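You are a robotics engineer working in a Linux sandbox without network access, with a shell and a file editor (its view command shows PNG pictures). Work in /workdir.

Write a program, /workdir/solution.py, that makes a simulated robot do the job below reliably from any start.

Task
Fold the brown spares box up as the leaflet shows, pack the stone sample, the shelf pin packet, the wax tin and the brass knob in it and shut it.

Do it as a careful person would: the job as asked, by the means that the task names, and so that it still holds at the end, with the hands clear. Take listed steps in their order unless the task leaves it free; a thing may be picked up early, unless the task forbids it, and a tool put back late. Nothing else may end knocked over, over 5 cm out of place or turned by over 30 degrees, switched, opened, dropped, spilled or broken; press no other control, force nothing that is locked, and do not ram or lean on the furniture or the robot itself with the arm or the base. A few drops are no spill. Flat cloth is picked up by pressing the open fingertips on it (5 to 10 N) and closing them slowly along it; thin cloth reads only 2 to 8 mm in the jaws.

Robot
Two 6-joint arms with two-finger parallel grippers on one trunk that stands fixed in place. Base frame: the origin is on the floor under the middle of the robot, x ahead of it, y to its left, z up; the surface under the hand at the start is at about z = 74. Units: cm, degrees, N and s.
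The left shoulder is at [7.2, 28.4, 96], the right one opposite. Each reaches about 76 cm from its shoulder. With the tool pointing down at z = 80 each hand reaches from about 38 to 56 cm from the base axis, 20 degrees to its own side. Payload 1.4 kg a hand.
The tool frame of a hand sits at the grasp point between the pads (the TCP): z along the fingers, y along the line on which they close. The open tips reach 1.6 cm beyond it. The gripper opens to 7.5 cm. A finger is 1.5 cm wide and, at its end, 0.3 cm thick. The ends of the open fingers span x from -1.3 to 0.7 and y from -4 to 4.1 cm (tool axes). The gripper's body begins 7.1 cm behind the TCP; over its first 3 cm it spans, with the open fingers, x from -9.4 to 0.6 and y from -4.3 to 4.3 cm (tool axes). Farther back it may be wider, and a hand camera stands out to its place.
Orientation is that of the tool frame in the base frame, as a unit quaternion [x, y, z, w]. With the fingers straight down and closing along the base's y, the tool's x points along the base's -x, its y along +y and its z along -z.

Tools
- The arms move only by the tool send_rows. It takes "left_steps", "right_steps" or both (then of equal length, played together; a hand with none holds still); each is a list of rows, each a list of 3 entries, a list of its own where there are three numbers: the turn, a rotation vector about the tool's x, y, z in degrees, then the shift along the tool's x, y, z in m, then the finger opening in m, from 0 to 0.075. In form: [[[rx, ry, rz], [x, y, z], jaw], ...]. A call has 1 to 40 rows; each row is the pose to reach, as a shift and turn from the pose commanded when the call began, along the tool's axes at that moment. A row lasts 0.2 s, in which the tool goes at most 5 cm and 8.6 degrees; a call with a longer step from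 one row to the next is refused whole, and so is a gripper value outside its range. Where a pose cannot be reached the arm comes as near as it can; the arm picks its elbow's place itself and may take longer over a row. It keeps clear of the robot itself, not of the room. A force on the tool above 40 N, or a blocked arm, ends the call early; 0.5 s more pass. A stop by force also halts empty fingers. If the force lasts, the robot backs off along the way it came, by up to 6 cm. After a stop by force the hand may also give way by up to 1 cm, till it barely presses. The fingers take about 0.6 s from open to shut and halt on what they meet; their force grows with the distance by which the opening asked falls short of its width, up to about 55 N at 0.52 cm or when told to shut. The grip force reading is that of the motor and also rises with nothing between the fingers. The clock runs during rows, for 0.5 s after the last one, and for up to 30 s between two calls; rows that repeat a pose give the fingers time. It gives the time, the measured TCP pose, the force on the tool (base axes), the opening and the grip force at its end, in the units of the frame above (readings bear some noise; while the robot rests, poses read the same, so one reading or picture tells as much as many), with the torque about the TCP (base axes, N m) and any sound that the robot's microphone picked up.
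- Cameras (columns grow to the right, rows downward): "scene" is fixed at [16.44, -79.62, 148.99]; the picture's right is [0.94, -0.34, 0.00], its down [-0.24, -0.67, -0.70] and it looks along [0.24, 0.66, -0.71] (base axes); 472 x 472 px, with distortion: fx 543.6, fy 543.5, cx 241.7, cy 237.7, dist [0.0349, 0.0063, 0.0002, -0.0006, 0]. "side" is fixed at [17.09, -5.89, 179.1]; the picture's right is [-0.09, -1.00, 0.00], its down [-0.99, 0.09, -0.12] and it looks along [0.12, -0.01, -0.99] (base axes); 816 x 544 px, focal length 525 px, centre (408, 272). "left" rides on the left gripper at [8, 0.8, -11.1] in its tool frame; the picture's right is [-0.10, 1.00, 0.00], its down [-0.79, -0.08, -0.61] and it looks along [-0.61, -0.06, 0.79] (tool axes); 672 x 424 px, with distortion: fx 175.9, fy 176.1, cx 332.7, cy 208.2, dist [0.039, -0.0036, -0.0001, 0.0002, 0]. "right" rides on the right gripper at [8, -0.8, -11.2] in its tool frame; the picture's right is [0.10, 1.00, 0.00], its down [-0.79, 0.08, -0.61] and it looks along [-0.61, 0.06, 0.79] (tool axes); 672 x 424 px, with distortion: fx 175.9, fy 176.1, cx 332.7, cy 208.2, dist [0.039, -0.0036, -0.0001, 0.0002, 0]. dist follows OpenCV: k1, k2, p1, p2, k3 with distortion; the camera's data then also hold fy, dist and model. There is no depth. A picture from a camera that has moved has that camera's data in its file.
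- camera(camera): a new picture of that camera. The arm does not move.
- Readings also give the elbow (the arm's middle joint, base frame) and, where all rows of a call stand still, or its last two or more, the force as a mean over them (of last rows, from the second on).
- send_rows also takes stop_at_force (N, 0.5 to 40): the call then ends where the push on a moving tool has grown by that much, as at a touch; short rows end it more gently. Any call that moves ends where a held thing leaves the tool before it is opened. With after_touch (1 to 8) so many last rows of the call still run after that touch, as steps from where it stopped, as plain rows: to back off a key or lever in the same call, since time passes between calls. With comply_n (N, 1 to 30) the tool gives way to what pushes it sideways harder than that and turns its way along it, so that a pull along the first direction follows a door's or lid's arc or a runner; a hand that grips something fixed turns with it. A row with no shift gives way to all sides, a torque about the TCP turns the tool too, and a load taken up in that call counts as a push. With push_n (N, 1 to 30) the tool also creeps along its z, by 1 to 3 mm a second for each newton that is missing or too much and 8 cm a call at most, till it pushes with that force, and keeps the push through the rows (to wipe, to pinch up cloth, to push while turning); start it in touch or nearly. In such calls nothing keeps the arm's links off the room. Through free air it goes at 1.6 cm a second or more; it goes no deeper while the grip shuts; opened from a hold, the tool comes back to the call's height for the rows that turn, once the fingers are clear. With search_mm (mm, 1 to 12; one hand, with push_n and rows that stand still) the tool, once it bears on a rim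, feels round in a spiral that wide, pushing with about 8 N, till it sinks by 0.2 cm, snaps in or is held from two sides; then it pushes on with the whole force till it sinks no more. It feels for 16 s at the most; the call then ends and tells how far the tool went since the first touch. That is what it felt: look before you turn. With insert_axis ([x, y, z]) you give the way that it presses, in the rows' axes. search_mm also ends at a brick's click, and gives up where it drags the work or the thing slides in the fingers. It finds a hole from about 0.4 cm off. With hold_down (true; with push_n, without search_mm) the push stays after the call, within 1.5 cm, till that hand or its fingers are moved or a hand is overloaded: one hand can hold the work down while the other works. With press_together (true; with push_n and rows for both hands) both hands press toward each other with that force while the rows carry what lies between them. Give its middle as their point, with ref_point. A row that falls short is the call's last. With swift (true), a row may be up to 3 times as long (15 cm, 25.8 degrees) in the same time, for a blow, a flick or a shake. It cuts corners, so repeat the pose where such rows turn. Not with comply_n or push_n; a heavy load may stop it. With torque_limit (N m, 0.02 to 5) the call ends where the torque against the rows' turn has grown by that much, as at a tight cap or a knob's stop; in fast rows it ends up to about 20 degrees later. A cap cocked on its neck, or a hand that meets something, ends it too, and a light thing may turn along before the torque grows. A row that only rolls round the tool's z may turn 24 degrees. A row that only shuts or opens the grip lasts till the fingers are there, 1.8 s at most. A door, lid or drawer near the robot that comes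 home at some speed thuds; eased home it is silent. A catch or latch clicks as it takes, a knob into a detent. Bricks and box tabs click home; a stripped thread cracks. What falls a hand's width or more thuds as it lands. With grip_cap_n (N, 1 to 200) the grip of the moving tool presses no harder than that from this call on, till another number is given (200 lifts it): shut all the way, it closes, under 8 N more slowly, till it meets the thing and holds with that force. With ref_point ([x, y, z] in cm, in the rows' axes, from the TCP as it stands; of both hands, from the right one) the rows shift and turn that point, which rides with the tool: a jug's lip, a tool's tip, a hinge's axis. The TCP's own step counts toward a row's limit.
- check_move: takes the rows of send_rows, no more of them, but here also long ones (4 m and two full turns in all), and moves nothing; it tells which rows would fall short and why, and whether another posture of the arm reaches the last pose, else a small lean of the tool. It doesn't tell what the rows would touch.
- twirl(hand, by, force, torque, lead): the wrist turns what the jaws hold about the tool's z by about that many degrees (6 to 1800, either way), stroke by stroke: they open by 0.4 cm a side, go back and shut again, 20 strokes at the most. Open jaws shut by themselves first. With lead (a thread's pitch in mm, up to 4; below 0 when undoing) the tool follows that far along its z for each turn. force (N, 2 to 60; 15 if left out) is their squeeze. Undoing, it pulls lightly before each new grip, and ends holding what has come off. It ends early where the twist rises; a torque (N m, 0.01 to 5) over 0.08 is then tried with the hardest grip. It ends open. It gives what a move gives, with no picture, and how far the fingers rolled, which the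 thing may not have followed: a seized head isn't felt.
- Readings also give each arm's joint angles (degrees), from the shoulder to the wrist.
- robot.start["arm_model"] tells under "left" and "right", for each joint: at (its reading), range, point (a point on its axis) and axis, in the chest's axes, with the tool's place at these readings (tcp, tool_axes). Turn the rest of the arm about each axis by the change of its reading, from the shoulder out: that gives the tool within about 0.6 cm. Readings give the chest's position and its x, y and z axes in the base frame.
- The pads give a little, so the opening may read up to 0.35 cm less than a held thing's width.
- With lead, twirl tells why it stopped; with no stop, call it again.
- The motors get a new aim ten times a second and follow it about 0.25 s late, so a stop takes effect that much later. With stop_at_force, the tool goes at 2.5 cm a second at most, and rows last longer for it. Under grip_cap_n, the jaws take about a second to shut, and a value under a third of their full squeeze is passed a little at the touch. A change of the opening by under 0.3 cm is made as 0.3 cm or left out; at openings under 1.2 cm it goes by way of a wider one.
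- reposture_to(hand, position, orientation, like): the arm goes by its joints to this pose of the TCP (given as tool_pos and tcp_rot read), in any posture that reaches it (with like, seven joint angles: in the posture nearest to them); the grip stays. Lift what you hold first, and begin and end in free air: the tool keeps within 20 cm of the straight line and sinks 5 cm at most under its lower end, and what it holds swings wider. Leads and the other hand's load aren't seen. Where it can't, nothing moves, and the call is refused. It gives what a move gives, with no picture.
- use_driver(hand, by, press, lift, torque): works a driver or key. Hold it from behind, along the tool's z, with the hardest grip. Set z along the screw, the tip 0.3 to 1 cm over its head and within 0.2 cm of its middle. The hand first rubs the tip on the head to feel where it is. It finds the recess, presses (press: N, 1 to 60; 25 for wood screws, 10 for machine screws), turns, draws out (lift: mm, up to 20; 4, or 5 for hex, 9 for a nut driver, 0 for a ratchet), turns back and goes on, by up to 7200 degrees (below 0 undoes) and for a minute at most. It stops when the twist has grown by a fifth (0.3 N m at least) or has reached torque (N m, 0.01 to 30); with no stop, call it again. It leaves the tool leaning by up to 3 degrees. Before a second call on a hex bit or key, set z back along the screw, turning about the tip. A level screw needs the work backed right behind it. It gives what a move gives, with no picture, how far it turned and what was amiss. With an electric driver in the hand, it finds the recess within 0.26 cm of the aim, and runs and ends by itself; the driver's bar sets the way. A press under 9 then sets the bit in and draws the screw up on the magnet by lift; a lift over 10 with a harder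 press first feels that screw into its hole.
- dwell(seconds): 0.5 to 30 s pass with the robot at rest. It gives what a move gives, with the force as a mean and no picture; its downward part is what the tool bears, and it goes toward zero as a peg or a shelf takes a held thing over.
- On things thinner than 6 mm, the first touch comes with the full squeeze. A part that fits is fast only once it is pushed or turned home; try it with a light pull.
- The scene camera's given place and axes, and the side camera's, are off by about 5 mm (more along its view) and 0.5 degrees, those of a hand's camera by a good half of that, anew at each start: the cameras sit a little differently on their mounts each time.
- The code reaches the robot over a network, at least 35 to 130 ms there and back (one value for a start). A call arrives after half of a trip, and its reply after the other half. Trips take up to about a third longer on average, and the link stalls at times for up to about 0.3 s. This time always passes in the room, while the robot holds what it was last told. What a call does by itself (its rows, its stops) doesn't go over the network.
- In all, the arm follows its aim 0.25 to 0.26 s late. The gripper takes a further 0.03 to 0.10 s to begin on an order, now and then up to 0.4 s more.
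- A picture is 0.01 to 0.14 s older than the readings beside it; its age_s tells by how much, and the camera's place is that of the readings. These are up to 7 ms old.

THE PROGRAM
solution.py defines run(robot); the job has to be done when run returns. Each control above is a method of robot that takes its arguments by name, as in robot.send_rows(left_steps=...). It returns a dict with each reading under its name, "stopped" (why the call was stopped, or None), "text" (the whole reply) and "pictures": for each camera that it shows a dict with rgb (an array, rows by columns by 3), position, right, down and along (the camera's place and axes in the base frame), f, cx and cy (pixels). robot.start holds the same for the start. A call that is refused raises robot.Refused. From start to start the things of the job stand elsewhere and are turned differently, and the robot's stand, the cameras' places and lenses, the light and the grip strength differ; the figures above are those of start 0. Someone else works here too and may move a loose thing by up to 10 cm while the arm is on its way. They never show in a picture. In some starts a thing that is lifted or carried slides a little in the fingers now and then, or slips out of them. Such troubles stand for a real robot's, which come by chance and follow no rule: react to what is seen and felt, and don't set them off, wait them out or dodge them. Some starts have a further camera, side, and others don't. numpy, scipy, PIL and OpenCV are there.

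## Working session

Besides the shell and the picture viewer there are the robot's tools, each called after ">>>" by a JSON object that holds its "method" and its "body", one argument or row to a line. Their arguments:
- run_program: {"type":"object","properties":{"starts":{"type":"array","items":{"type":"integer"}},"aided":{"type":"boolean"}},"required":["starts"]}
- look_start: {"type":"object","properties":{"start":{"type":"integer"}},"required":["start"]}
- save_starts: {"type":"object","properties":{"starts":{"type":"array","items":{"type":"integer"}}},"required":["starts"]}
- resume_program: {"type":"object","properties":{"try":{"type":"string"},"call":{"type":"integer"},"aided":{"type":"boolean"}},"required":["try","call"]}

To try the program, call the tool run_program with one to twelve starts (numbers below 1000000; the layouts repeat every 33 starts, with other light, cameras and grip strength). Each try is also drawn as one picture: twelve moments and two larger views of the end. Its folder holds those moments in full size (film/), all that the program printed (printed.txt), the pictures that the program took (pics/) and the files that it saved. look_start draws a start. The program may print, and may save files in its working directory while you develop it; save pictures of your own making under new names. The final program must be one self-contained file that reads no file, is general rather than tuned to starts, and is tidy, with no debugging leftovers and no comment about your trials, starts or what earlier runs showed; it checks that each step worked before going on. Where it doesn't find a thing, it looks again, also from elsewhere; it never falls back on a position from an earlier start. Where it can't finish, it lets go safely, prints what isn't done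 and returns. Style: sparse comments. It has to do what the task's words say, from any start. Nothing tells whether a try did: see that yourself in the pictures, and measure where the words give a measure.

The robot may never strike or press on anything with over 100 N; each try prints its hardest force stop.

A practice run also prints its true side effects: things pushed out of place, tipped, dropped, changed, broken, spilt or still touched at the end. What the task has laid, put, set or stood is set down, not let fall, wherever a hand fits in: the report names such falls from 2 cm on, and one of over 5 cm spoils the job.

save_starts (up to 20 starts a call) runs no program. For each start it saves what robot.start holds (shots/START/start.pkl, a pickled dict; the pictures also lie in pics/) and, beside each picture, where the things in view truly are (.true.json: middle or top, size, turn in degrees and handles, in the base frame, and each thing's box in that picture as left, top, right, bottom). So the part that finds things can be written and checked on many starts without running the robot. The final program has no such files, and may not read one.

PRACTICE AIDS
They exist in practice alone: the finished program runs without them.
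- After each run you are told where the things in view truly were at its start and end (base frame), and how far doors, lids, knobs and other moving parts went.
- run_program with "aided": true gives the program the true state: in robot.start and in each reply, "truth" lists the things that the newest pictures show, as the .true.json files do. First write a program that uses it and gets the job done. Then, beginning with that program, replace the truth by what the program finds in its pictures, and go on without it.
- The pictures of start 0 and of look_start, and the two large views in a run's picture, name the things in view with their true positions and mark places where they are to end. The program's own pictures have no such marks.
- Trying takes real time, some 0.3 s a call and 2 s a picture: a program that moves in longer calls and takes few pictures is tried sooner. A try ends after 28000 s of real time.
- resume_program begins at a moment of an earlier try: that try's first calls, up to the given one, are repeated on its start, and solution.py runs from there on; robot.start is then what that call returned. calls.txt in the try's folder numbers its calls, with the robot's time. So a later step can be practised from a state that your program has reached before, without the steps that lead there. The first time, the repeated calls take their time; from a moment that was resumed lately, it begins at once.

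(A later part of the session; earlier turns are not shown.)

View /workdir/v/a.png

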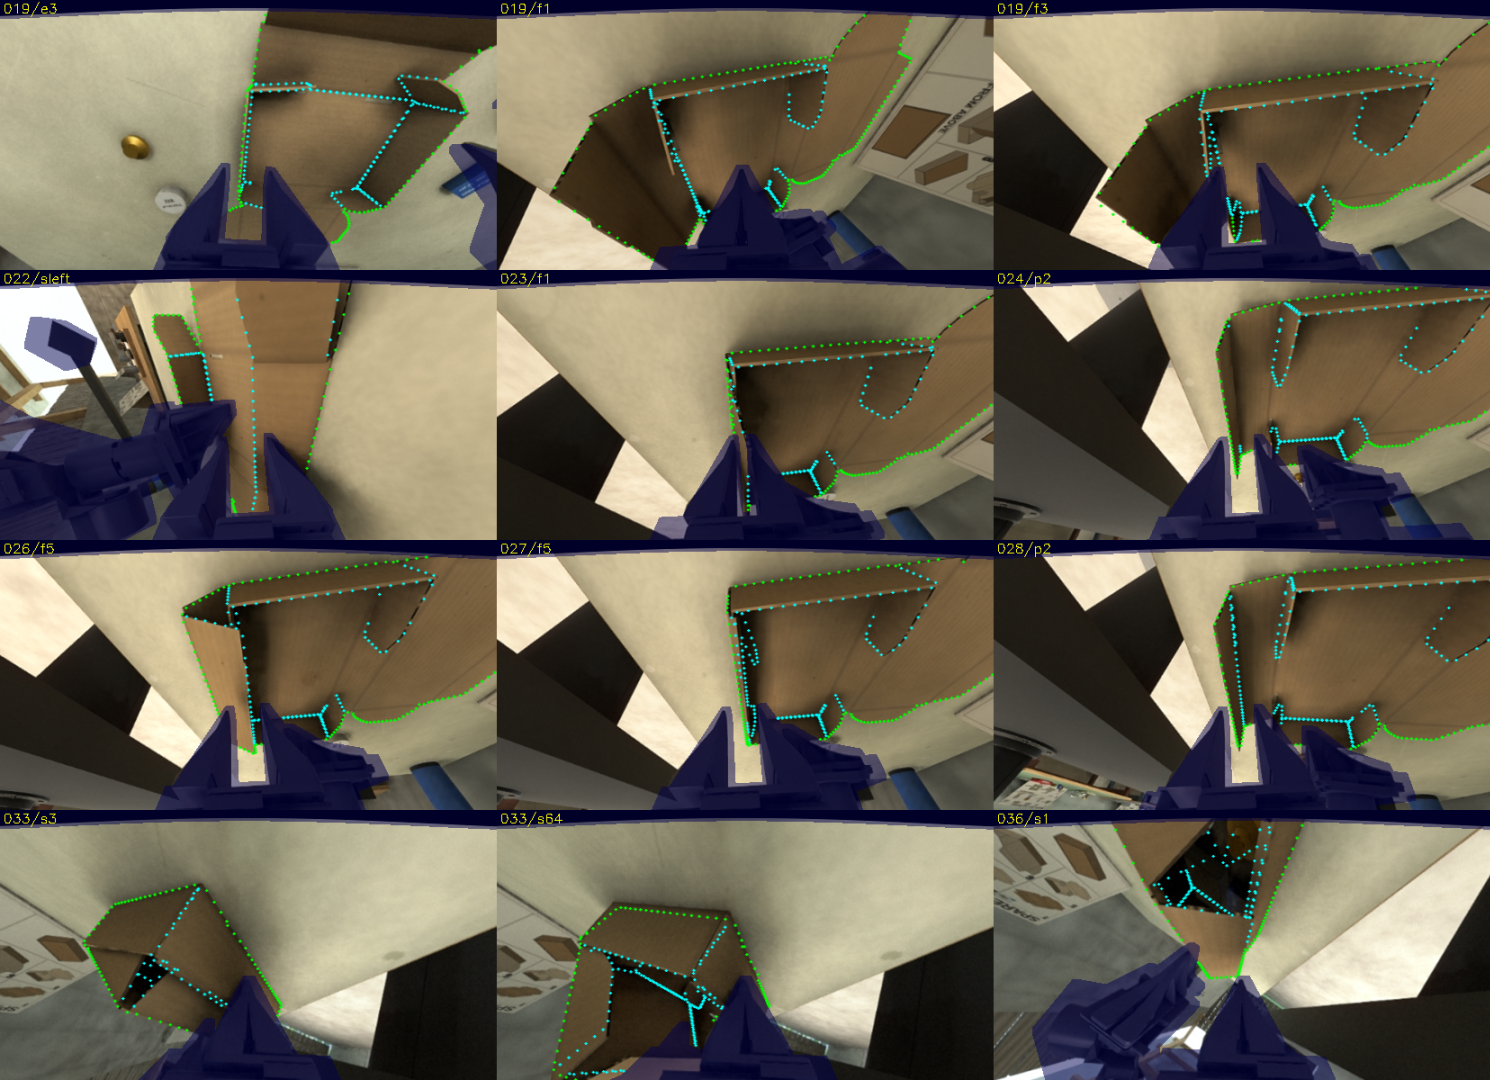

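```bash
cd /workdir && ls -la src dev && wc -l src/* dev/*.py
```

```text
dev:
total 220
drwxr-xr-x 3 agent agent  4096 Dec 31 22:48 .
drwxr-xr-x 9 agent agent  4096 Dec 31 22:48 ..
drwxr-xr-x 2 agent agent  4096 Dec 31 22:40 __pycache__
-rw-r--r-- 1 agent agent  1729 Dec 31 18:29 aid.py
-rw-r--r-- 1 agent agent  6815 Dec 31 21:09 arm.py
-rw-r--r-- 1 agent agent  3744 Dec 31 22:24 base.py
-rw-r--r-- 1 agent agent  1412 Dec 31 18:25 cam.py
-rw-r--r-- 1 agent agent  1089 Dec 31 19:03 dry.py
-rw-r--r-- 1 agent agent  1088 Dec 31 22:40 exp.py
-rw-r--r-- 1 agent agent   722 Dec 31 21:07 exp_lid.py
-rw-r--r-- 1 agent agent  2512 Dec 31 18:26 flatfit.py
-rw-r--r-- 1 agent agent 23513 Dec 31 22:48 job.py
-rw-r--r-- 1 agent agent  1805 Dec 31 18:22 kin.py
-rw-r--r-- 1 agent agent 58202 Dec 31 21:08 map2.pkl
-rwxr-xr-x 1 agent agent    60 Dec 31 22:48 mk.sh
-rw-r--r-- 1 agent agent  2288 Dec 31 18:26 model.py
-rw-r--r-- 1 agent agent 14829 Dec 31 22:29 steps.py
-rw-r--r-- 1 agent agent   978 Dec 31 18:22 t1.py
-rw-r--r-- 1 agent agent   487 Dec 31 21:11 t10.py
-rw-r--r-- 1 agent agent  1211 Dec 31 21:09 t11.py
-rw-r--r-- 1 agent agent  1390 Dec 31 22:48 t12.py
-rw-r--r-- 1 agent agent  2460 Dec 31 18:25 t2.py
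-rw-r--r-- 1 agent agent   877 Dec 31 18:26 t3.py
-rw-r--r-- 1 agent agent  2570 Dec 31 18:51 t4.py
-rw-r--r-- 1 agent agent   714 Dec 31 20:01 t5.py
-rw-r--r-- 1 agent agent  1279 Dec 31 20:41 t6.py
-rw-r--r-- 1 agent agent   492 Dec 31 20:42 t7.py
-rw-r--r-- 1 agent agent  1090 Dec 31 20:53 t8.py
-rw-r--r-- 1 agent agent   799 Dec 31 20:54 t9.py
-rw-r--r-- 1 agent agent  1692 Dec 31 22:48 tools.py
-rw-r--r-- 1 agent agent   360 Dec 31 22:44 truths.py
-rw-r--r-- 1 agent agent   967 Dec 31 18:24 vw.py

src:
total 36
drwxr-xr-x 2 agent agent  4096 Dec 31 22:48 .
drwxr-xr-x 9 agent agent  4096 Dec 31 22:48 ..
-rw-r--r-- 1 agent agent  5386 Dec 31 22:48 a_geometry.py
-rw-r--r-- 1 agent agent  6681 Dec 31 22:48 b_arm.py
-rw-r--r-- 1 agent agent 11446 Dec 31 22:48 c_vision.py
   184 src/a_geometry.py
   141 src/b_arm.py
   232 src/c_vision.py
    35 dev/aid.py
   115 dev/arm.py
    70 dev/base.py
    28 dev/cam.py
    25 dev/dry.py
    20 dev/exp.py
    12 dev/exp_lid.py
    42 dev/flatfit.py
   557 dev/job.py
    45 dev/kin.py
    52 dev/model.py
   185 dev/steps.py
    24 dev/t1.py
     8 dev/t10.py
    16 dev/t11.py
    17 dev/t12.py
    47 dev/t2.py
    19 dev/t3.py
    38 dev/t4.py
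    10 dev/t5.py
    28 dev/t6.py
     9 dev/t7.py
    20 dev/t8.py
    11 dev/t9.py
    26 dev/tools.py
     8 dev/truths.py
    18 dev/vw.py
  2042 total
```

```bash
cd /workdir && cat src/a_geometry.py src/b_arm.py
```

```text
"""Folds the spares box from its flat blank, packs the four things in it and shuts it.

Lengths are in cm, angles in degrees. The box frame lies under the middle of the box's floor,
with X from the front wall to the lid, Y across and Z up.
"""
from collections import namedtuple
from functools import lru_cache

import cv2
import numpy as np
from scipy.optimize import least_squares
from scipy.spatial.transform import Rotation

cv2.setNumThreads(1)

HANDS = ('left', 'right')
SIDE = {'left': 1, 'right': -1}
OTHER = {'left': 'right', 'right': 'left'}
TABLE = 74.0


class Trouble(Exception):
    """A step did not go as it should."""


class Unreachable(Trouble):
    """A planned move is out of reach or too near the robot's body."""


# ---------------------------------------------------------------- geometry

inv, norm = np.linalg.inv, np.linalg.norm


def sin(a):
    return np.sin(np.radians(a))


def cos(a):
    return np.cos(np.radians(a))


def wrap(a, period=360):
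    return (a + period / 2) % period - period / 2


def turn(v):
    """Rotation matrix of a rotation vector."""
    return cv2.Rodrigues(np.radians(np.asarray(v, float)))[0]


def turn_of(R):
    return np.degrees(Rotation.from_matrix(R).as_rotvec())


def rx(a):
    return turn((a, 0, 0))


def ry(a):
    return turn((0, a, 0))


def rz(a):
    return turn((0, 0, a))


def pose(R=None, p=(0, 0, 0)):
    P = np.eye(4)
    if R is not None:
        P[:3, :3] = R
    P[:3, 3] = p
    return P


def shift(x=0, y=0, z=0):
    return pose(None, (x, y, z))


def about(R, p):
    return pose(R, p - R @ np.asarray(p, float))


def flat(x, y, yaw):
    return pose(rz(yaw), (x, y, TABLE))


def yaw_of(P):
    return np.degrees(np.arctan2(P[1, 0], P[0, 0]))


def apply(P, points):
    return np.asarray(points, float) @ P[:3, :3].T + P[:3, 3]


def blend(A, B, k):
    return pose(turn(k * turn_of(B[:3, :3] @ A[:3, :3].T)) @ A[:3, :3], A[:3, 3] + k * (B[:3, 3] - A[:3, 3]))


def apart(A, B):
    return norm(A[:3, 3] - B[:3, 3]), norm(turn_of(B[:3, :3] @ A[:3, :3].T))


def squared_up(M):
    u, _, vt = np.linalg.svd(np.asarray(M, float))
    return u @ vt


def sweep(a, b, step):
    return np.linspace(a, b, int(np.ceil(abs(b - a) / step)) + 1)


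# ---------------------------------------------------------------- the blank

CARD = 0.16
Panel = namedtuple('Panel', 'parent outline pivot axis')


def mirrored(outline):
    return [(x, -y) for x, y in outline][::-1]


def across(*half):
    return list(half) + mirrored(half)


def blank_panels():
    panels = {
        'floor': Panel(None, across((6.95, 10.1), (-6.95, 10.1)), (0, 0), (0, 0)),
        'front': Panel('floor', across((-6.95, 10.1), (-12.2, 10.1)), (-6.95, 0), (0, 1)),
        'top': Panel('front', across((-12.2, 9.9), (-12.66, 9.9)), (-12.2, 0), (0, 1)),
        'inner': Panel('top', across((-12.66, 9.9), (-17.76, 9.6)), (-12.66, 0), (0, 1)),
        'back': Panel('floor', across((12.2, 10.1), (6.95, 10.1)), (6.95, 0), (0, -1)),
        'lid': Panel('back', across((25.35, 9.75), (12.2, 9.75)), (12.2, 0), (0, -1)),
        'flap': Panel('lid', across((29.85, 8.1), (25.35, 9.25)), (25.35, 0), (0, -1)),
    }
    side = [(-6.75, 10.1), (6.75, 10.1), (6.75, 15.3), (-6.75, 15.3)]
    front_ear = [(-6.75, 10.4), (-6.75, 15.15), (-10.7, 15.15), (-12.6, 14.2), (-12.6, 10.4)]
    back_ear = [(6.75, 10.4), (12.45, 10.4), (12.45, 14.2), (10.55, 15.15), (6.75, 15.15)]
    wing = [(12.7, 9.75), (24.85, 9.75), (23.2, 14.2), (17.6, 14.2), (15.9, 13.35), (14.4, 12.35), (13.3, 11.25)]
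    for hand, g in SIDE.items():
        own = list if g > 0 else mirrored
        panels[hand + ' side'] = Panel('floor', own(side), (0, g * 10.1), (g, 0))
        panels[hand + ' front ear'] = Panel(hand + ' side', own(front_ear), (-6.75, g * 12), (0, 1))
        panels[hand + ' back ear'] = Panel(hand + ' side', own(back_ear), (6.75, g * 12), (0, -1))
        panels[hand + ' wing'] = Panel('lid', own(wing), (18, g * 9.75), (g, 0))
    return panels


PANELS = blank_panels()
NAMES = list(PANELS)


def frames(angles):
    """Each panel's pose in the box frame; points of the flat blank are its local coordinates."""
    out = {'floor': np.eye(4)}
    for name, p in list(PANELS.items())[1:]:
        a = angles.get(name, 0)
        out[name] = out[p.parent] @ about(turn((a * p.axis[0], a * p.axis[1], 0)), (*p.pivot, CARD / 2))
    return out


def hangs_on(name, hinge):
    return name is not None and (name == hinge or hangs_on(PANELS[name].parent, hinge))


def outline_tables():
    bounds = np.zeros((len(NAMES), 7, 3))
    samples = []
    for k, p in enumerate(PANELS.values()):
        corners = np.array(p.outline, float)
        for i, (a, b) in enumerate(zip(corners, np.roll(corners, -1, 0))):
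            d = (b - a) / norm(b - a)
            out = np.array([d[1], -d[0]])
            bounds[k, i] = (*out, -out @ a)
            n = int(round(norm(b - a) / 0.8))
            samples += [(k, *(a + (b - a) * (j + 0.5) / n), *d, *out) for j in range(n)]
    samples = np.array(samples)
    return bounds, samples[:, 0].astype(int), samples[:, 1:3], samples[:, 3:5], samples[:, 5:7]


BOUNDS, EDGE_PANEL, EDGE_POINT, EDGE_ALONG, EDGE_OUT = outline_tables()
MOVES = {hinge: np.array([hangs_on(n, hinge) for n in NAMES]) for hinge in NAMES}
CORNERS = [np.c_[p.outline, np.full(len(p.outline), CARD / 2)] for p in PANELS.values()]


# ---------------------------------------------------------------- the arms

JOINTS = [0, 1, 3, 4, 5, 6]
TIP = shift(z=1.6)
DOWN = ry(180)
FRICTION_LAG = np.array([0.07, 0.2, 0.23, 0.7, 0.55, 0.65])
# Balls (x, y, z, radius) round the gripper, in the frame of the fingertips.
BALLS = np.array([[8.9, 0, -13.8, 2.3], [0, 0, -1, 2.5]]
                 + [[x, y, -6.6, 4.3] for x in (-8.4, -2) for y in (-3.5, 0, 3.5)]
                 + [[-4.4, 0, z, 3.4] for z in range(-12, -22, -3)] + [[x, 0, -14, 1.4] for x in (0, 3, 6)])


@lru_cache(None)
def gripper_parts(jaw):
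    """Corners of the gripper's convex parts, in the frame of the fingertips."""
    parts = []
    for g in (1, -1):
        for span in (((0, -0.6), (4.5, -4.5)), ((4.5, -4.5), (6.2, -9.4), (8, -9.4))):
            parts.append([(x, g * (jaw / 2 + t), -d) for d, wide in span for x in (0.7, wide)
                          for t in (0, 0.3 + 0.26 * d)])
    parts.append([(x, y, z) for x in (-9.4, 0.7) for y in (-4.3, 4.3) for z in (-8, -10.5)])
    parts.append([(-4.4 + 2.9 * cos(a), 2.9 * sin(a), z) for a in range(0, 360, 45) for z in (-10.5, -21)])
    parts.append([(x, y, z) for x, z in ((7, -14), (10, -14), (8.6, -12.4), (8.6, -15.4)) for y in (-2, 2)])
    return [np.array(p, float) for p in parts]


def gripper_corners(jaw):
    return np.concatenate(gripper_parts(round(jaw, 1)))


class Arm:
    """Kinematics, calibration and row planning of one arm. Poses are those of the fingertips."""

    def __init__(self, hand, start):
        model, chest = start['arm_model'][hand], np.array(start['chest position'])
        self.hand = hand
        self.zero = np.array(model['at'])[JOINTS]
        self.limits = np.array(model['range'], float)[JOINTS]
        self.points = np.array(model['point'])[JOINTS] + chest
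        axes = np.array(model['axis'])[JOINTS]
        self.axes = axes / norm(axes, axis=1)[:, None]
        self.tool = pose(squared_up(np.transpose(model['tool_axes'])), model['tcp'] + chest)
        # joint offsets (6), camera shift and turn (6), shoulder shift and yaw (4)
        self.errors = np.zeros(16)
        self.jaw = start[hand + '_gripper_width']
        self.read(start)
        self.resync()

    def read(self, reply):
        h = self.hand
        self.q = np.array(reply[h + '_joint angles'])[JOINTS]
        self.reading = pose(Rotation.from_quat(reply[h + '_tcp_rot']).as_matrix(), reply[h + '_tool_pos'])
        self.force = np.array(reply[h + '_force'])
        self.width = reply[h + '_gripper_width']

    def resync(self):
        self.sent, self.q_sent, self.aim = self.reading, self.q, self.now()
        self.heading, self.offset = np.zeros(6), np.zeros(3)

    def chain(self, q):
        A, axes, points = np.eye(4), [], []
        for axis, point, angle in zip(self.axes, self.points, q - self.zero):
            axes.append(A[:3, :3] @ axis)
            points.append(apply(A, point))
            A = A @ about(turn(axis * angle), point)
        return A @ self.tool, np.array(axes), np.array(points)

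    def shoulder(self, errors):
        return shift(*errors[12:15]) @ about(rz(errors[15]), self.points[0])

    def true_tool(self, q, reading, errors):
        return self.shoulder(errors) @ self.chain(q + errors[:6])[0] @ inv(self.chain(q)[0]) @ reading

    def true_camera(self, q, reading, camera, errors):
        mount = pose(turn(errors[9:12]), errors[6:9])
        return self.true_tool(q, reading, errors) @ inv(reading) @ camera @ mount

    def now(self):
        return self.true_tool(self.q, self.reading, self.errors) @ TIP

    def solve(self, P, q):
        """Joint readings that bring the fingertips to P, searched from q."""
        goal, bias = inv(self.shoulder(self.errors)) @ P @ inv(TIP), self.errors[:6]
        for _ in range(30):
            C, axes, points = self.chain(q + bias)
            miss = np.r_[goal[:3, 3] - C[:3, 3], 15 * np.radians(turn_of(goal[:3, :3] @ C[:3, :3].T))]
            if norm(miss) < 0.01:
                break
            J = np.vstack([np.cross(axes, C[:3, 3] - points).T, 15 * axes.T])
            step = np.linalg.solve(J.T @ J + np.eye(6), J.T @ miss)
            step *= min(1, 0.4 / abs(step).max())
            q = np.clip(q + np.degrees(step), self.limits[:, 0] + 1, self.limits[:, 1] - 1)
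        if norm(miss) > 0.05:
            raise Unreachable(f'the {self.hand} hand cannot reach {P[:3, 3].round(1)}')
        if self.room(q) < 0.6:
            raise Unreachable(f'the {self.hand} hand would meet the robot at {P[:3, 3].round(1)}')
        return q

    def room(self, q):
        """Clearance of hand and wrist from the beam that carries the arms."""
        C, _, points = self.chain(q)
        centres = np.r_[apply(C @ TIP, BALLS[:, :3]), points[3:5]]
        d = np.c_[centres[:, 0] - 15.4, np.maximum(79.6 - centres[:, 2], centres[:, 2] - 85.5)]
        return (norm(np.maximum(d, 0), axis=1) + np.minimum(d.max(1), 0) - np.r_[BALLS[:, 3], 5.6, 5.1]).min()

    def plan(self, way, speed, spin, jaw_speed):
        """Rows of (fingertip pose, joint readings, jaw) along straight lines through (pose, jaw) waypoints."""
        A, jaw, q, rows = shift(*self.offset) @ self.aim, self.jaw, self.q_sent, []
        for B, to_jaw in way:
            B, to_jaw = shift(*self.offset) @ B, jaw if to_jaw is None else to_jaw
            d, a = apart(A, B)
            n = max(1, int(np.ceil(max(d / speed, a / spin, abs(to_jaw - jaw) / jaw_speed) - 1e-6)))
            for k in np.arange(1, n + 1) / n:
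                P = blend(A, B, k)
                q = self.solve(P, q)
                rows.append((P, q, jaw + (to_jaw - jaw) * k))
            A, jaw = B, to_jaw
        return rows

    def command(self, row):
        """The TCP pose to send for a row, leading each joint by its friction."""
        P, q, self.jaw = row
        self.heading = np.clip(self.heading + (q - self.q_sent) / 0.15, -1, 1)
        self.q_sent, self.aim = q, shift(*-self.offset) @ P
        return self.chain(q + FRICTION_LAG * self.heading)[0]

    def miss(self):
        return self.aim[:3, 3] - self.now()[:3, 3]

    def trim(self, gain=1.0, limit=2.0):
        offset = self.offset + gain * self.miss()
        self.offset = offset * min(1, limit / max(norm(offset), 1e-6))

    def silhouette(self):
        """Convex point sets that cover gripper and arm."""
        P, points = self.now(), self.chain(self.q)[2]
        cube = np.array([(x, y, z) for x in (-1, 1) for y in (-1, 1) for z in (-1, 1)])
        links = [np.r_[a + 4 * cube, b + 4 * cube] for a, b in zip(points[:4], points[1:5])]
        return [apply(P, part) for part in gripper_parts(round(self.width, 1))], links
```

```bash
cd /workdir && cat src/c_vision.py dev/tools.py dev/truths.py dev/t12.py dev/mk.sh
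```

```text
# ---------------------------------------------------------------- pictures

def camera_pose(picture):
    return pose(squared_up(np.transpose([picture['right'], picture['down'], picture['along']])), picture['position'])


class View:
    """An undistorted picture as colour cues, measured against the colour of the table."""

    def __init__(self, picture, camera, hidden=(), white=None):
        self.camera = camera
        self.f = np.array([picture['f'], picture.get('fy', picture['f'])])
        self.centre = np.array([picture['cx'], picture['cy']])
        K = np.array([[self.f[0], 0, self.centre[0]], [0, self.f[1], self.centre[1]], [0, 0, 1]])
        rgb = np.dstack([picture['rgb'], np.ones_like(picture['rgb'][..., 0])]).astype(np.float32)
        rgb = cv2.undistort(rgb, K, np.array(picture.get('dist', np.zeros(5)), float))
        known = (rgb[..., 3] > 0.99).astype(np.uint8)
        for points in hidden:
            self.paint(known, points, 0)
        self.known = cv2.erode(known, np.ones((7, 7), np.uint8), borderValue=0).astype(np.float32)
        r, g, b = np.log(cv2.GaussianBlur(rgb[..., :3], (0, 0), 0.7) + 3).transpose(2, 0, 1)
        self.cues = np.dstack([r - g, g - b, (r + g + b) / 3])
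        self.white = self.table_colour() if white is None else white
        self.cues -= self.white
        card = np.clip(self.cues[..., 0] / 0.21 + self.cues[..., 1] / 0.53, -0.1, 1.1)
        sure = self.known * np.clip((self.cues[..., 2] + self.white[2] - 2.6) / 0.6, 0, 1)
        self.vote = cv2.resize(np.clip(4 * card - 2, -1, 1) * sure, None, fx=0.5, fy=0.5, interpolation=cv2.INTER_AREA)
        slopes = [cv2.Sobel(cv2.GaussianBlur(m, (0, 0), 0.6), cv2.CV_32F, *d, scale=1 / 8)
                  for m in (card, self.cues[..., 2]) for d in ((1, 0), (0, 1))]
        self.slopes = np.dstack(slopes) * self.known[..., None]

    def local(self, points):
        return (np.asarray(points, float) - self.camera[:3, 3]) @ self.camera[:3, :3]

    def pixels(self, points):
        c = self.local(points)
        return self.centre + self.f * c[..., :2] / np.maximum(c[..., 2:], 1e-3)

    def rays(self, pixels):
        xy = (pixels - self.centre) / self.f
        return np.concatenate([xy, np.ones_like(xy[..., :1])], -1) @ self.camera[:3, :3].T

    def paint(self, canvas, points, value, scale=1.0):
        """Fills the outline of a convex solid."""
        c = self.local(points)
        ahead = c[:, 2] > 1.5
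        if not ahead.any():
            return
        a, b = c[ahead][:, None], c[~ahead][None]
        c = np.r_[c[ahead], (a + (b - a) * (a[..., 2:] - 1.5) / (a[..., 2:] - b[..., 2:])).reshape(-1, 3)]
        uv = (self.centre + 0.5 + self.f * c[:, :2] / c[:, 2:]) * scale - 0.5
        cv2.fillConvexPoly(canvas, cv2.convexHull(np.round(uv * 16).astype(np.int32)), value, cv2.LINE_8, 4)

    @staticmethod
    def pick(image, pixels):
        uv = np.atleast_3d(pixels).astype(np.float32)
        return cv2.remap(image, uv[..., 0], uv[..., 1], cv2.INTER_LINEAR)

    def from_above(self, image, points):
        return self.pick(image, np.where(self.local(points)[..., 2:] > 1, self.pixels(points), -9).clip(-9, 9999))

    def table_colour(self):
        grid = np.dstack(np.meshgrid(np.arange(28, 62.0), np.arange(-50, 50.0), TABLE))
        cues = self.from_above(self.cues, grid)[self.from_above(self.known, grid) > 0.99]
        if len(cues) < 100:
            return np.float32([0.05, 0.19, 5.1])
        cues = cues[cues[:, 2] >= np.percentile(cues[:, 2], 40)]
        cues = cues[cues[:, 0] < np.percentile(cues[:, 0], 20) + 0.07]
        unclipped = cues[cues[:, 2] < 5.4]
        return np.median(unclipped if len(unclipped) > 50 else cues, 0)


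# ---------------------------------------------------------------- fitting the box to pictures

Edges = namedtuple('Edges', 'panel point pixel normal rim weight')


def placed(box, angles):
    return box @ np.array(list(frames(angles).values()))


def first_hits(panels, origin, rays):
    """Index (-1 for none) and depth of the first panel on each ray."""
    o = np.einsum('pi,pij->pj', origin - panels[:, :3, 3], panels[:, :3, :3])
    d = rays @ panels[:, :3, :3]
    t = (CARD / 2 - o[:, 2:]) / (d[..., 2] + 1e-9)
    xy = o[:, None, :2] + t[..., None] * d[..., :2]
    inside = (BOUNDS[..., :2] @ xy.transpose(0, 2, 1) + BOUNDS[..., 2:]).max(1) <= 0
    t = np.where(inside & (t > 0), t, 1e6)
    depth = t.min(0)
    return np.where(depth < 1e6, t.argmin(0), -1), depth


def visible_edges(view, panels, among=None):
    """The model's edge points that the view should show, against the background (rim) or other card."""
    keep = np.flatnonzero(np.ones(len(EDGE_PANEL)) if among is None else among[EDGE_PANEL])
    k = EDGE_PANEL[keep]
    R = panels[k, :3, :3]
    point = np.einsum('nij,nj->ni', R[..., :2], EDGE_POINT[keep]) + R[..., 2] * CARD / 2 + panels[k, :3, 3]
    along, out = (np.einsum('nij,nj->ni', R[..., :2], v[keep]) for v in (EDGE_ALONG, EDGE_OUT))
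    sight = np.cross(along, point - view.camera[:3, 3])
    point += R[..., 2] * CARD * 0.4 * np.tanh(3 * (sight * R[..., 2]).sum(1) / ((sight * out).sum(1) + 1e-9))[:, None]
    pixel, depth = view.pixels(point), view.local(point)[:, 2]
    tangent = (view.pixels(point + 0.1 * along) - pixel) * 8
    length = norm(tangent, axis=1) + 1e-9
    normal = np.c_[tangent[:, 1], -tangent[:, 0]] / length[:, None]
    normal *= np.sign(((view.pixels(point + 0.1 * out) - pixel) * normal).sum(1))[:, None]
    ok = (depth > 3) & (view.pick(view.known, pixel.clip(-9, 9999)[None])[0] > 0.99)
    k, point, pixel, depth, normal, length = (v[ok] for v in (k, point, pixel, depth, normal, length))
    probes = pixel + np.array([-2, 2, 4.0])[:, None, None] * normal
    hit, far = (v.reshape(3, -1) for v in first_hits(panels, view.camera[:3, 3], view.rays(probes).reshape(-1, 3)))
    rim = hit[1] < 0
    bend = abs((panels[k, :3, 2] * panels[hit[1], :3, 2]).sum(1))
    ok = (hit[0] == k) & (hit[1] == hit[2]) & (hit[1] != k) & (far[1] > depth - 0.8)
    ok &= rim | (bend < 0.85) | (far[1] > depth + 2)
    weight = np.minimum(length, 8) / 8 * np.where(rim | (far[1] > depth + 1), 1, 0.5)
    return Edges(*(v[ok] for v in (k, point, pixel, normal, rim, weight)))


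def edge_strength(view, edges, steps):
    g = view.pick(view.slopes, edges.pixel[:, None] + steps[:, None] * edges.normal[:, None])
    card, light = ((g[..., i:i + 2] * edges.normal[:, None]).sum(-1) for i in (0, 2))
    return np.where(edges.rim[:, None], -card / 0.16, abs(light) / 0.05)


def area_score(views, panels):
    total = 0
    for view in views:
        canvas = np.zeros(view.vote.shape, np.uint8)
        for P, corners in zip(panels, CORNERS):
            view.paint(canvas, apply(P, corners), 1, 0.5)
        total += cv2.mean(view.vote, canvas)[0] * cv2.countNonZero(canvas)
    return total


def edge_score(views, panels, among=None):
    total = 0
    for view in views:
        edges = visible_edges(view, panels, among)
        if len(edges.panel):
            strength = edge_strength(view, edges, np.arange(-2, 2.1)) * [0.7, 0.9, 1, 0.9, 0.7]
            total += edges.weight @ (strength.max(1).clip(0, 1) - 0.4)
    return total


def climb(score, start, steps, rounds=3):
    """Pattern search for the best score."""
    x, steps = np.array(start, float), np.diag(np.array(steps, float))
    best = score(x)
    for _ in range(rounds):
        for _ in range(8):
            before = best
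            for d in np.r_[steps, -steps]:
                s = score(x + d)
                if s > best:
                    best, x = s, x + d
            if best == before:
                break
        steps = steps / 2
    return x, best


def refine(views, box, angles, hinges, box_sd, camera_sd, reach):
    """Draws the model's edges onto those in the pictures; the cameras may give a little too."""
    angles, n = dict(angles), 6 + len(hinges)
    sd = np.r_[box_sd, [15] * len(hinges), np.tile(np.repeat(camera_sd, 3), len(views))]
    moved, support = np.zeros(len(sd)), np.zeros((len(NAMES), 2))
    for r in reach:
        panels, rows, misses, weights = placed(box, angles), [], [], []
        support[:] = 0
        for i, view in enumerate(views):
            e = visible_edges(view, panels)
            if not len(e.panel):
                continue
            steps = np.arange(-r - 1, r + 1.1, 0.5)
            g = edge_strength(view, e, steps)
            peak = (np.minimum(g, 1 + 0.1 * g) * np.exp(-0.3 * (steps / r) ** 2)).argmax(1)
            near = g * (abs(steps - steps[peak, None]) <= 2)
            w = np.maximum(near - 0.6 * near.max(1, keepdims=True), 0) + 1e-9
            miss, found = w @ steps / w.sum(1), near.max(1) > 0.4
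            c, m = view.local(e.point), e.normal * view.f
            pull = np.c_[m, -(m * c[:, :2]).sum(1) / c[:, 2]] / c[:, 2:] @ view.camera[:3, :3].T
            J = np.zeros((len(miss), len(sd)))
            J[:, :6] = np.c_[pull, np.radians(np.cross(e.point - box[:3, 3], pull))]
            for j, name in enumerate(hinges):
                P, p = panels[NAMES.index(name)], PANELS[name]
                speed = np.cross(P[:3, :2] @ p.axis, e.point - apply(P, (*p.pivot, CARD / 2)))
                J[:, 6 + j] = np.radians((speed * pull).sum(1)) * MOVES[name][e.panel]
            J[:, n + 6 * i:n + 6 * i + 6] = -np.c_[pull, np.radians(np.cross(e.point - view.camera[:3, 3], pull))]
            rows.append(J), misses.append(miss), weights.append(e.weight * found * np.where(e.rim, 1, 0.6))
            np.add.at(support, e.panel, np.c_[e.weight * found * (abs(miss) < 1.8), e.weight])
        if not rows:
            break
        J, miss, weight = (np.concatenate(v) for v in (rows, misses, weights))
        step = np.zeros(len(sd))
        for scale in np.maximum([r / 2, r / 3, r / 4, r / 4], 1):
            w = weight / (1 + ((miss - J @ step) / scale) ** 2) ** 2 / scale ** 2
            step = np.linalg.solve((J.T * w) @ J + np.diag(sd ** -2.0), (J.T * w) @ miss - moved / sd ** 2)
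        moved += step
        box = pose(turn(step[3:6]) @ box[:3, :3], box[:3, 3] + step[:3])
        for name, d in zip(hinges, step[6:]):
            angles[name] = angles.get(name, 0) + d
        for view, d in zip(views, step[n:].reshape(-1, 6)):
            view.camera = pose(turn(d[3:]) @ view.camera[:3, :3], view.camera[:3, 3] + d[:3])
    return box, angles, dict(zip(NAMES, support))


ON_TABLE = (2, 2, 0.02, 0.3, 0.3, 6)


def fit_box(views, box, angles, spans):
    """Pose and crease angles from a guess. spans gives, for each crease that is sought, its range."""
    angles = dict(angles)

    def scan(name, candidates):
        def score(a):
            panels = placed(box, {**angles, name: a})
            return edge_score(views, panels, MOVES[name]) + area_score(views, panels) / 25 - abs(a - angles[name]) / 40
        angles[name] = max(candidates, key=score)

    for name in spans:
        angles.setdefault(name, 0)
    for size in (1.0, 0.5):
        x, _ = climb(lambda x: area_score(views, placed(box @ pose(rz(x[2]), (x[0], x[1], 0)), angles)),
                     (0, 0, 0), (size, size, 3 * size))
        box = box @ pose(rz(x[2]), (x[0], x[1], 0))
        for name, (low, high) in spans.items():
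            scan(name, sweep(low, high, 4))
        box, angles, support = refine(views, box, angles, list(spans), ON_TABLE, (0.1, 0.25), (6, 4, 3))
    return box, angles, support
import sys,pickle,glob,time,numpy as np,cv2
sys.path.insert(0,'/workdir/dev')
import job
from job import *
np.set_printoptions(precision=2,suppress=True,linewidth=170)
TN={'front wall':'front','wall top':'top','inner wall':'inner','back wall':'back','lid flap':'flap','left lid wing':'left wing','right lid wing':'right wing'}
def true_box(truth):
    t=truth['brown spares box']; return flat(*t['centre'][:2],t['yaw']+90)
def true_angles(truth): return {TN.get(n,n):t['now'] for n,t in truth.items() if 'now' in t}
def short(n): return ''.join(w[0] for w in n.split()).upper() if ' ' in n else n
def fmt(A,names=None): return ' '.join(f'{short(n)}:{A.get(n,0):.0f}' for n in (names if names is not None else A))
def draw(view,pic,box,angles):
    K=np.array([[view.f[0],0,view.centre[0]],[0,view.f[1],view.centre[1]],[0,0,1]])
    im=cv2.undistort(np.ascontiguousarray(pic['rgb'][:,:,::-1]),K,np.array(pic.get('dist',np.zeros(5)),float))
    im[view.known<.5]=im[view.known<.5]//2+np.uint8([40,0,0])
    if box is not None:
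        e=visible_edges(view,placed(box,angles))
        for p,r in zip(e.pixel,e.rim): cv2.circle(im,(int(p[0]*16),int(p[1]*16)),16,(0,255,0) if r else (255,255,0),-1,cv2.LINE_AA,4)
    return im
def sheet(ims,cols,out='/workdir/v/a.png',scale=1):
    h=max(i.shape[0] for i in ims);w=max(i.shape[1] for i in ims)
    ims=[cv2.copyMakeBorder(i,0,h-i.shape[0],0,w-i.shape[1],0) for i in ims]
    while len(ims)%cols: ims.append(np.zeros_like(ims[0]))
    S=np.vstack([np.hstack(ims[i:i+cols]) for i in range(0,len(ims),cols)])
    if scale!=1: S=cv2.resize(S,None,fx=scale,fy=scale,interpolation=cv2.INTER_CUBIC if scale>1 else cv2.INTER_AREA)
    cv2.imwrite(out,S)
import json,glob,pickle
def truth(k):
    T={}
    for f in glob.glob(f'/workdir/shots/{k}/pics/*.true.json'):
        j=json.load(open(f)); j=j if isinstance(j,list) else j.get('things',j.get('truth'))
        for t in j: T[t['name'].replace('brown spares box ','')]=t
    return T
def start(k): return pickle.load(open(f'/workdir/shots/{k}/start.pkl','rb'))
from tools import *
import arm as old
st=pickle.load(open(glob.glob('/workdir/runs/011_*')[0]+'/cal.st','rb')); s0=pickle.load(open('/workdir/shots/23/start.pkl','rb'))
g=np.random.default_rng(1); ims=[]
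for nm in '019/e1 019/e3 019/f1 019/f3 022/sleft 023/f1 024/p2 026/f5 027/f5 028/p2 033/s3 033/s64 036/s1 036/s2 036/s4 037/a1'.split():
    d=pickle.load(open(glob.glob(f'/workdir/runs/{nm[:3]}_*')[0]+nm[3:]+'.pkl','rb')); h=d['cam']
    if h not in HANDS: continue
    arms={k:Arm(k,s0) for k in HANDS}
    for k,a in arms.items(): a.errors=st['cal'][k].x; a.read(d['last'])
    a=arms[h]; o=arms[OTHER[h]].silhouette()
    t0=time.time(); v=View(d['p'],a.true_camera(a.q,a.reading,camera_pose(d['p']),a.errors),a.silhouette()[0]+o[0]+o[1]); t1=time.time()
    B=true_box(d['truth']); A=true_angles(d['truth']); free=[n for n in A if abs(A[n])>12 and n not in('top','inner')][-6:]
    G={n:A[n]+(g.normal()*8 if n in free else 0) for n in A}
    b,F,sup=fit_box([v],B@pose(rz(g.normal()*3),(g.normal(),g.normal(),0)),G,{n:(G[n]-25,G[n]+25) for n in free})
    D=inv(B)@b; print(nm,h[0],f'{t1-t0:.2f} {time.time()-t1:.2f}s',D[:3,3],round(yaw_of(D),1),' '.join(f'{short(n)}:{A[n]:.0f}{F[n]-A[n]:+.0f}({sup[n][0]:.0f}/{sup[n][1]:.0f})' for n in free))
    im=draw(v,d['p'],b,F)[:300,60:612].copy(); cv2.putText(im,nm,(3,14),0,.5,(0,255,255),1); ims.append(im)
sheet(ims[:12],3,scale=.9)
#!/bin/sh
cat /workdir/src/[a-z]_*.py > /workdir/dev/job.py
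```

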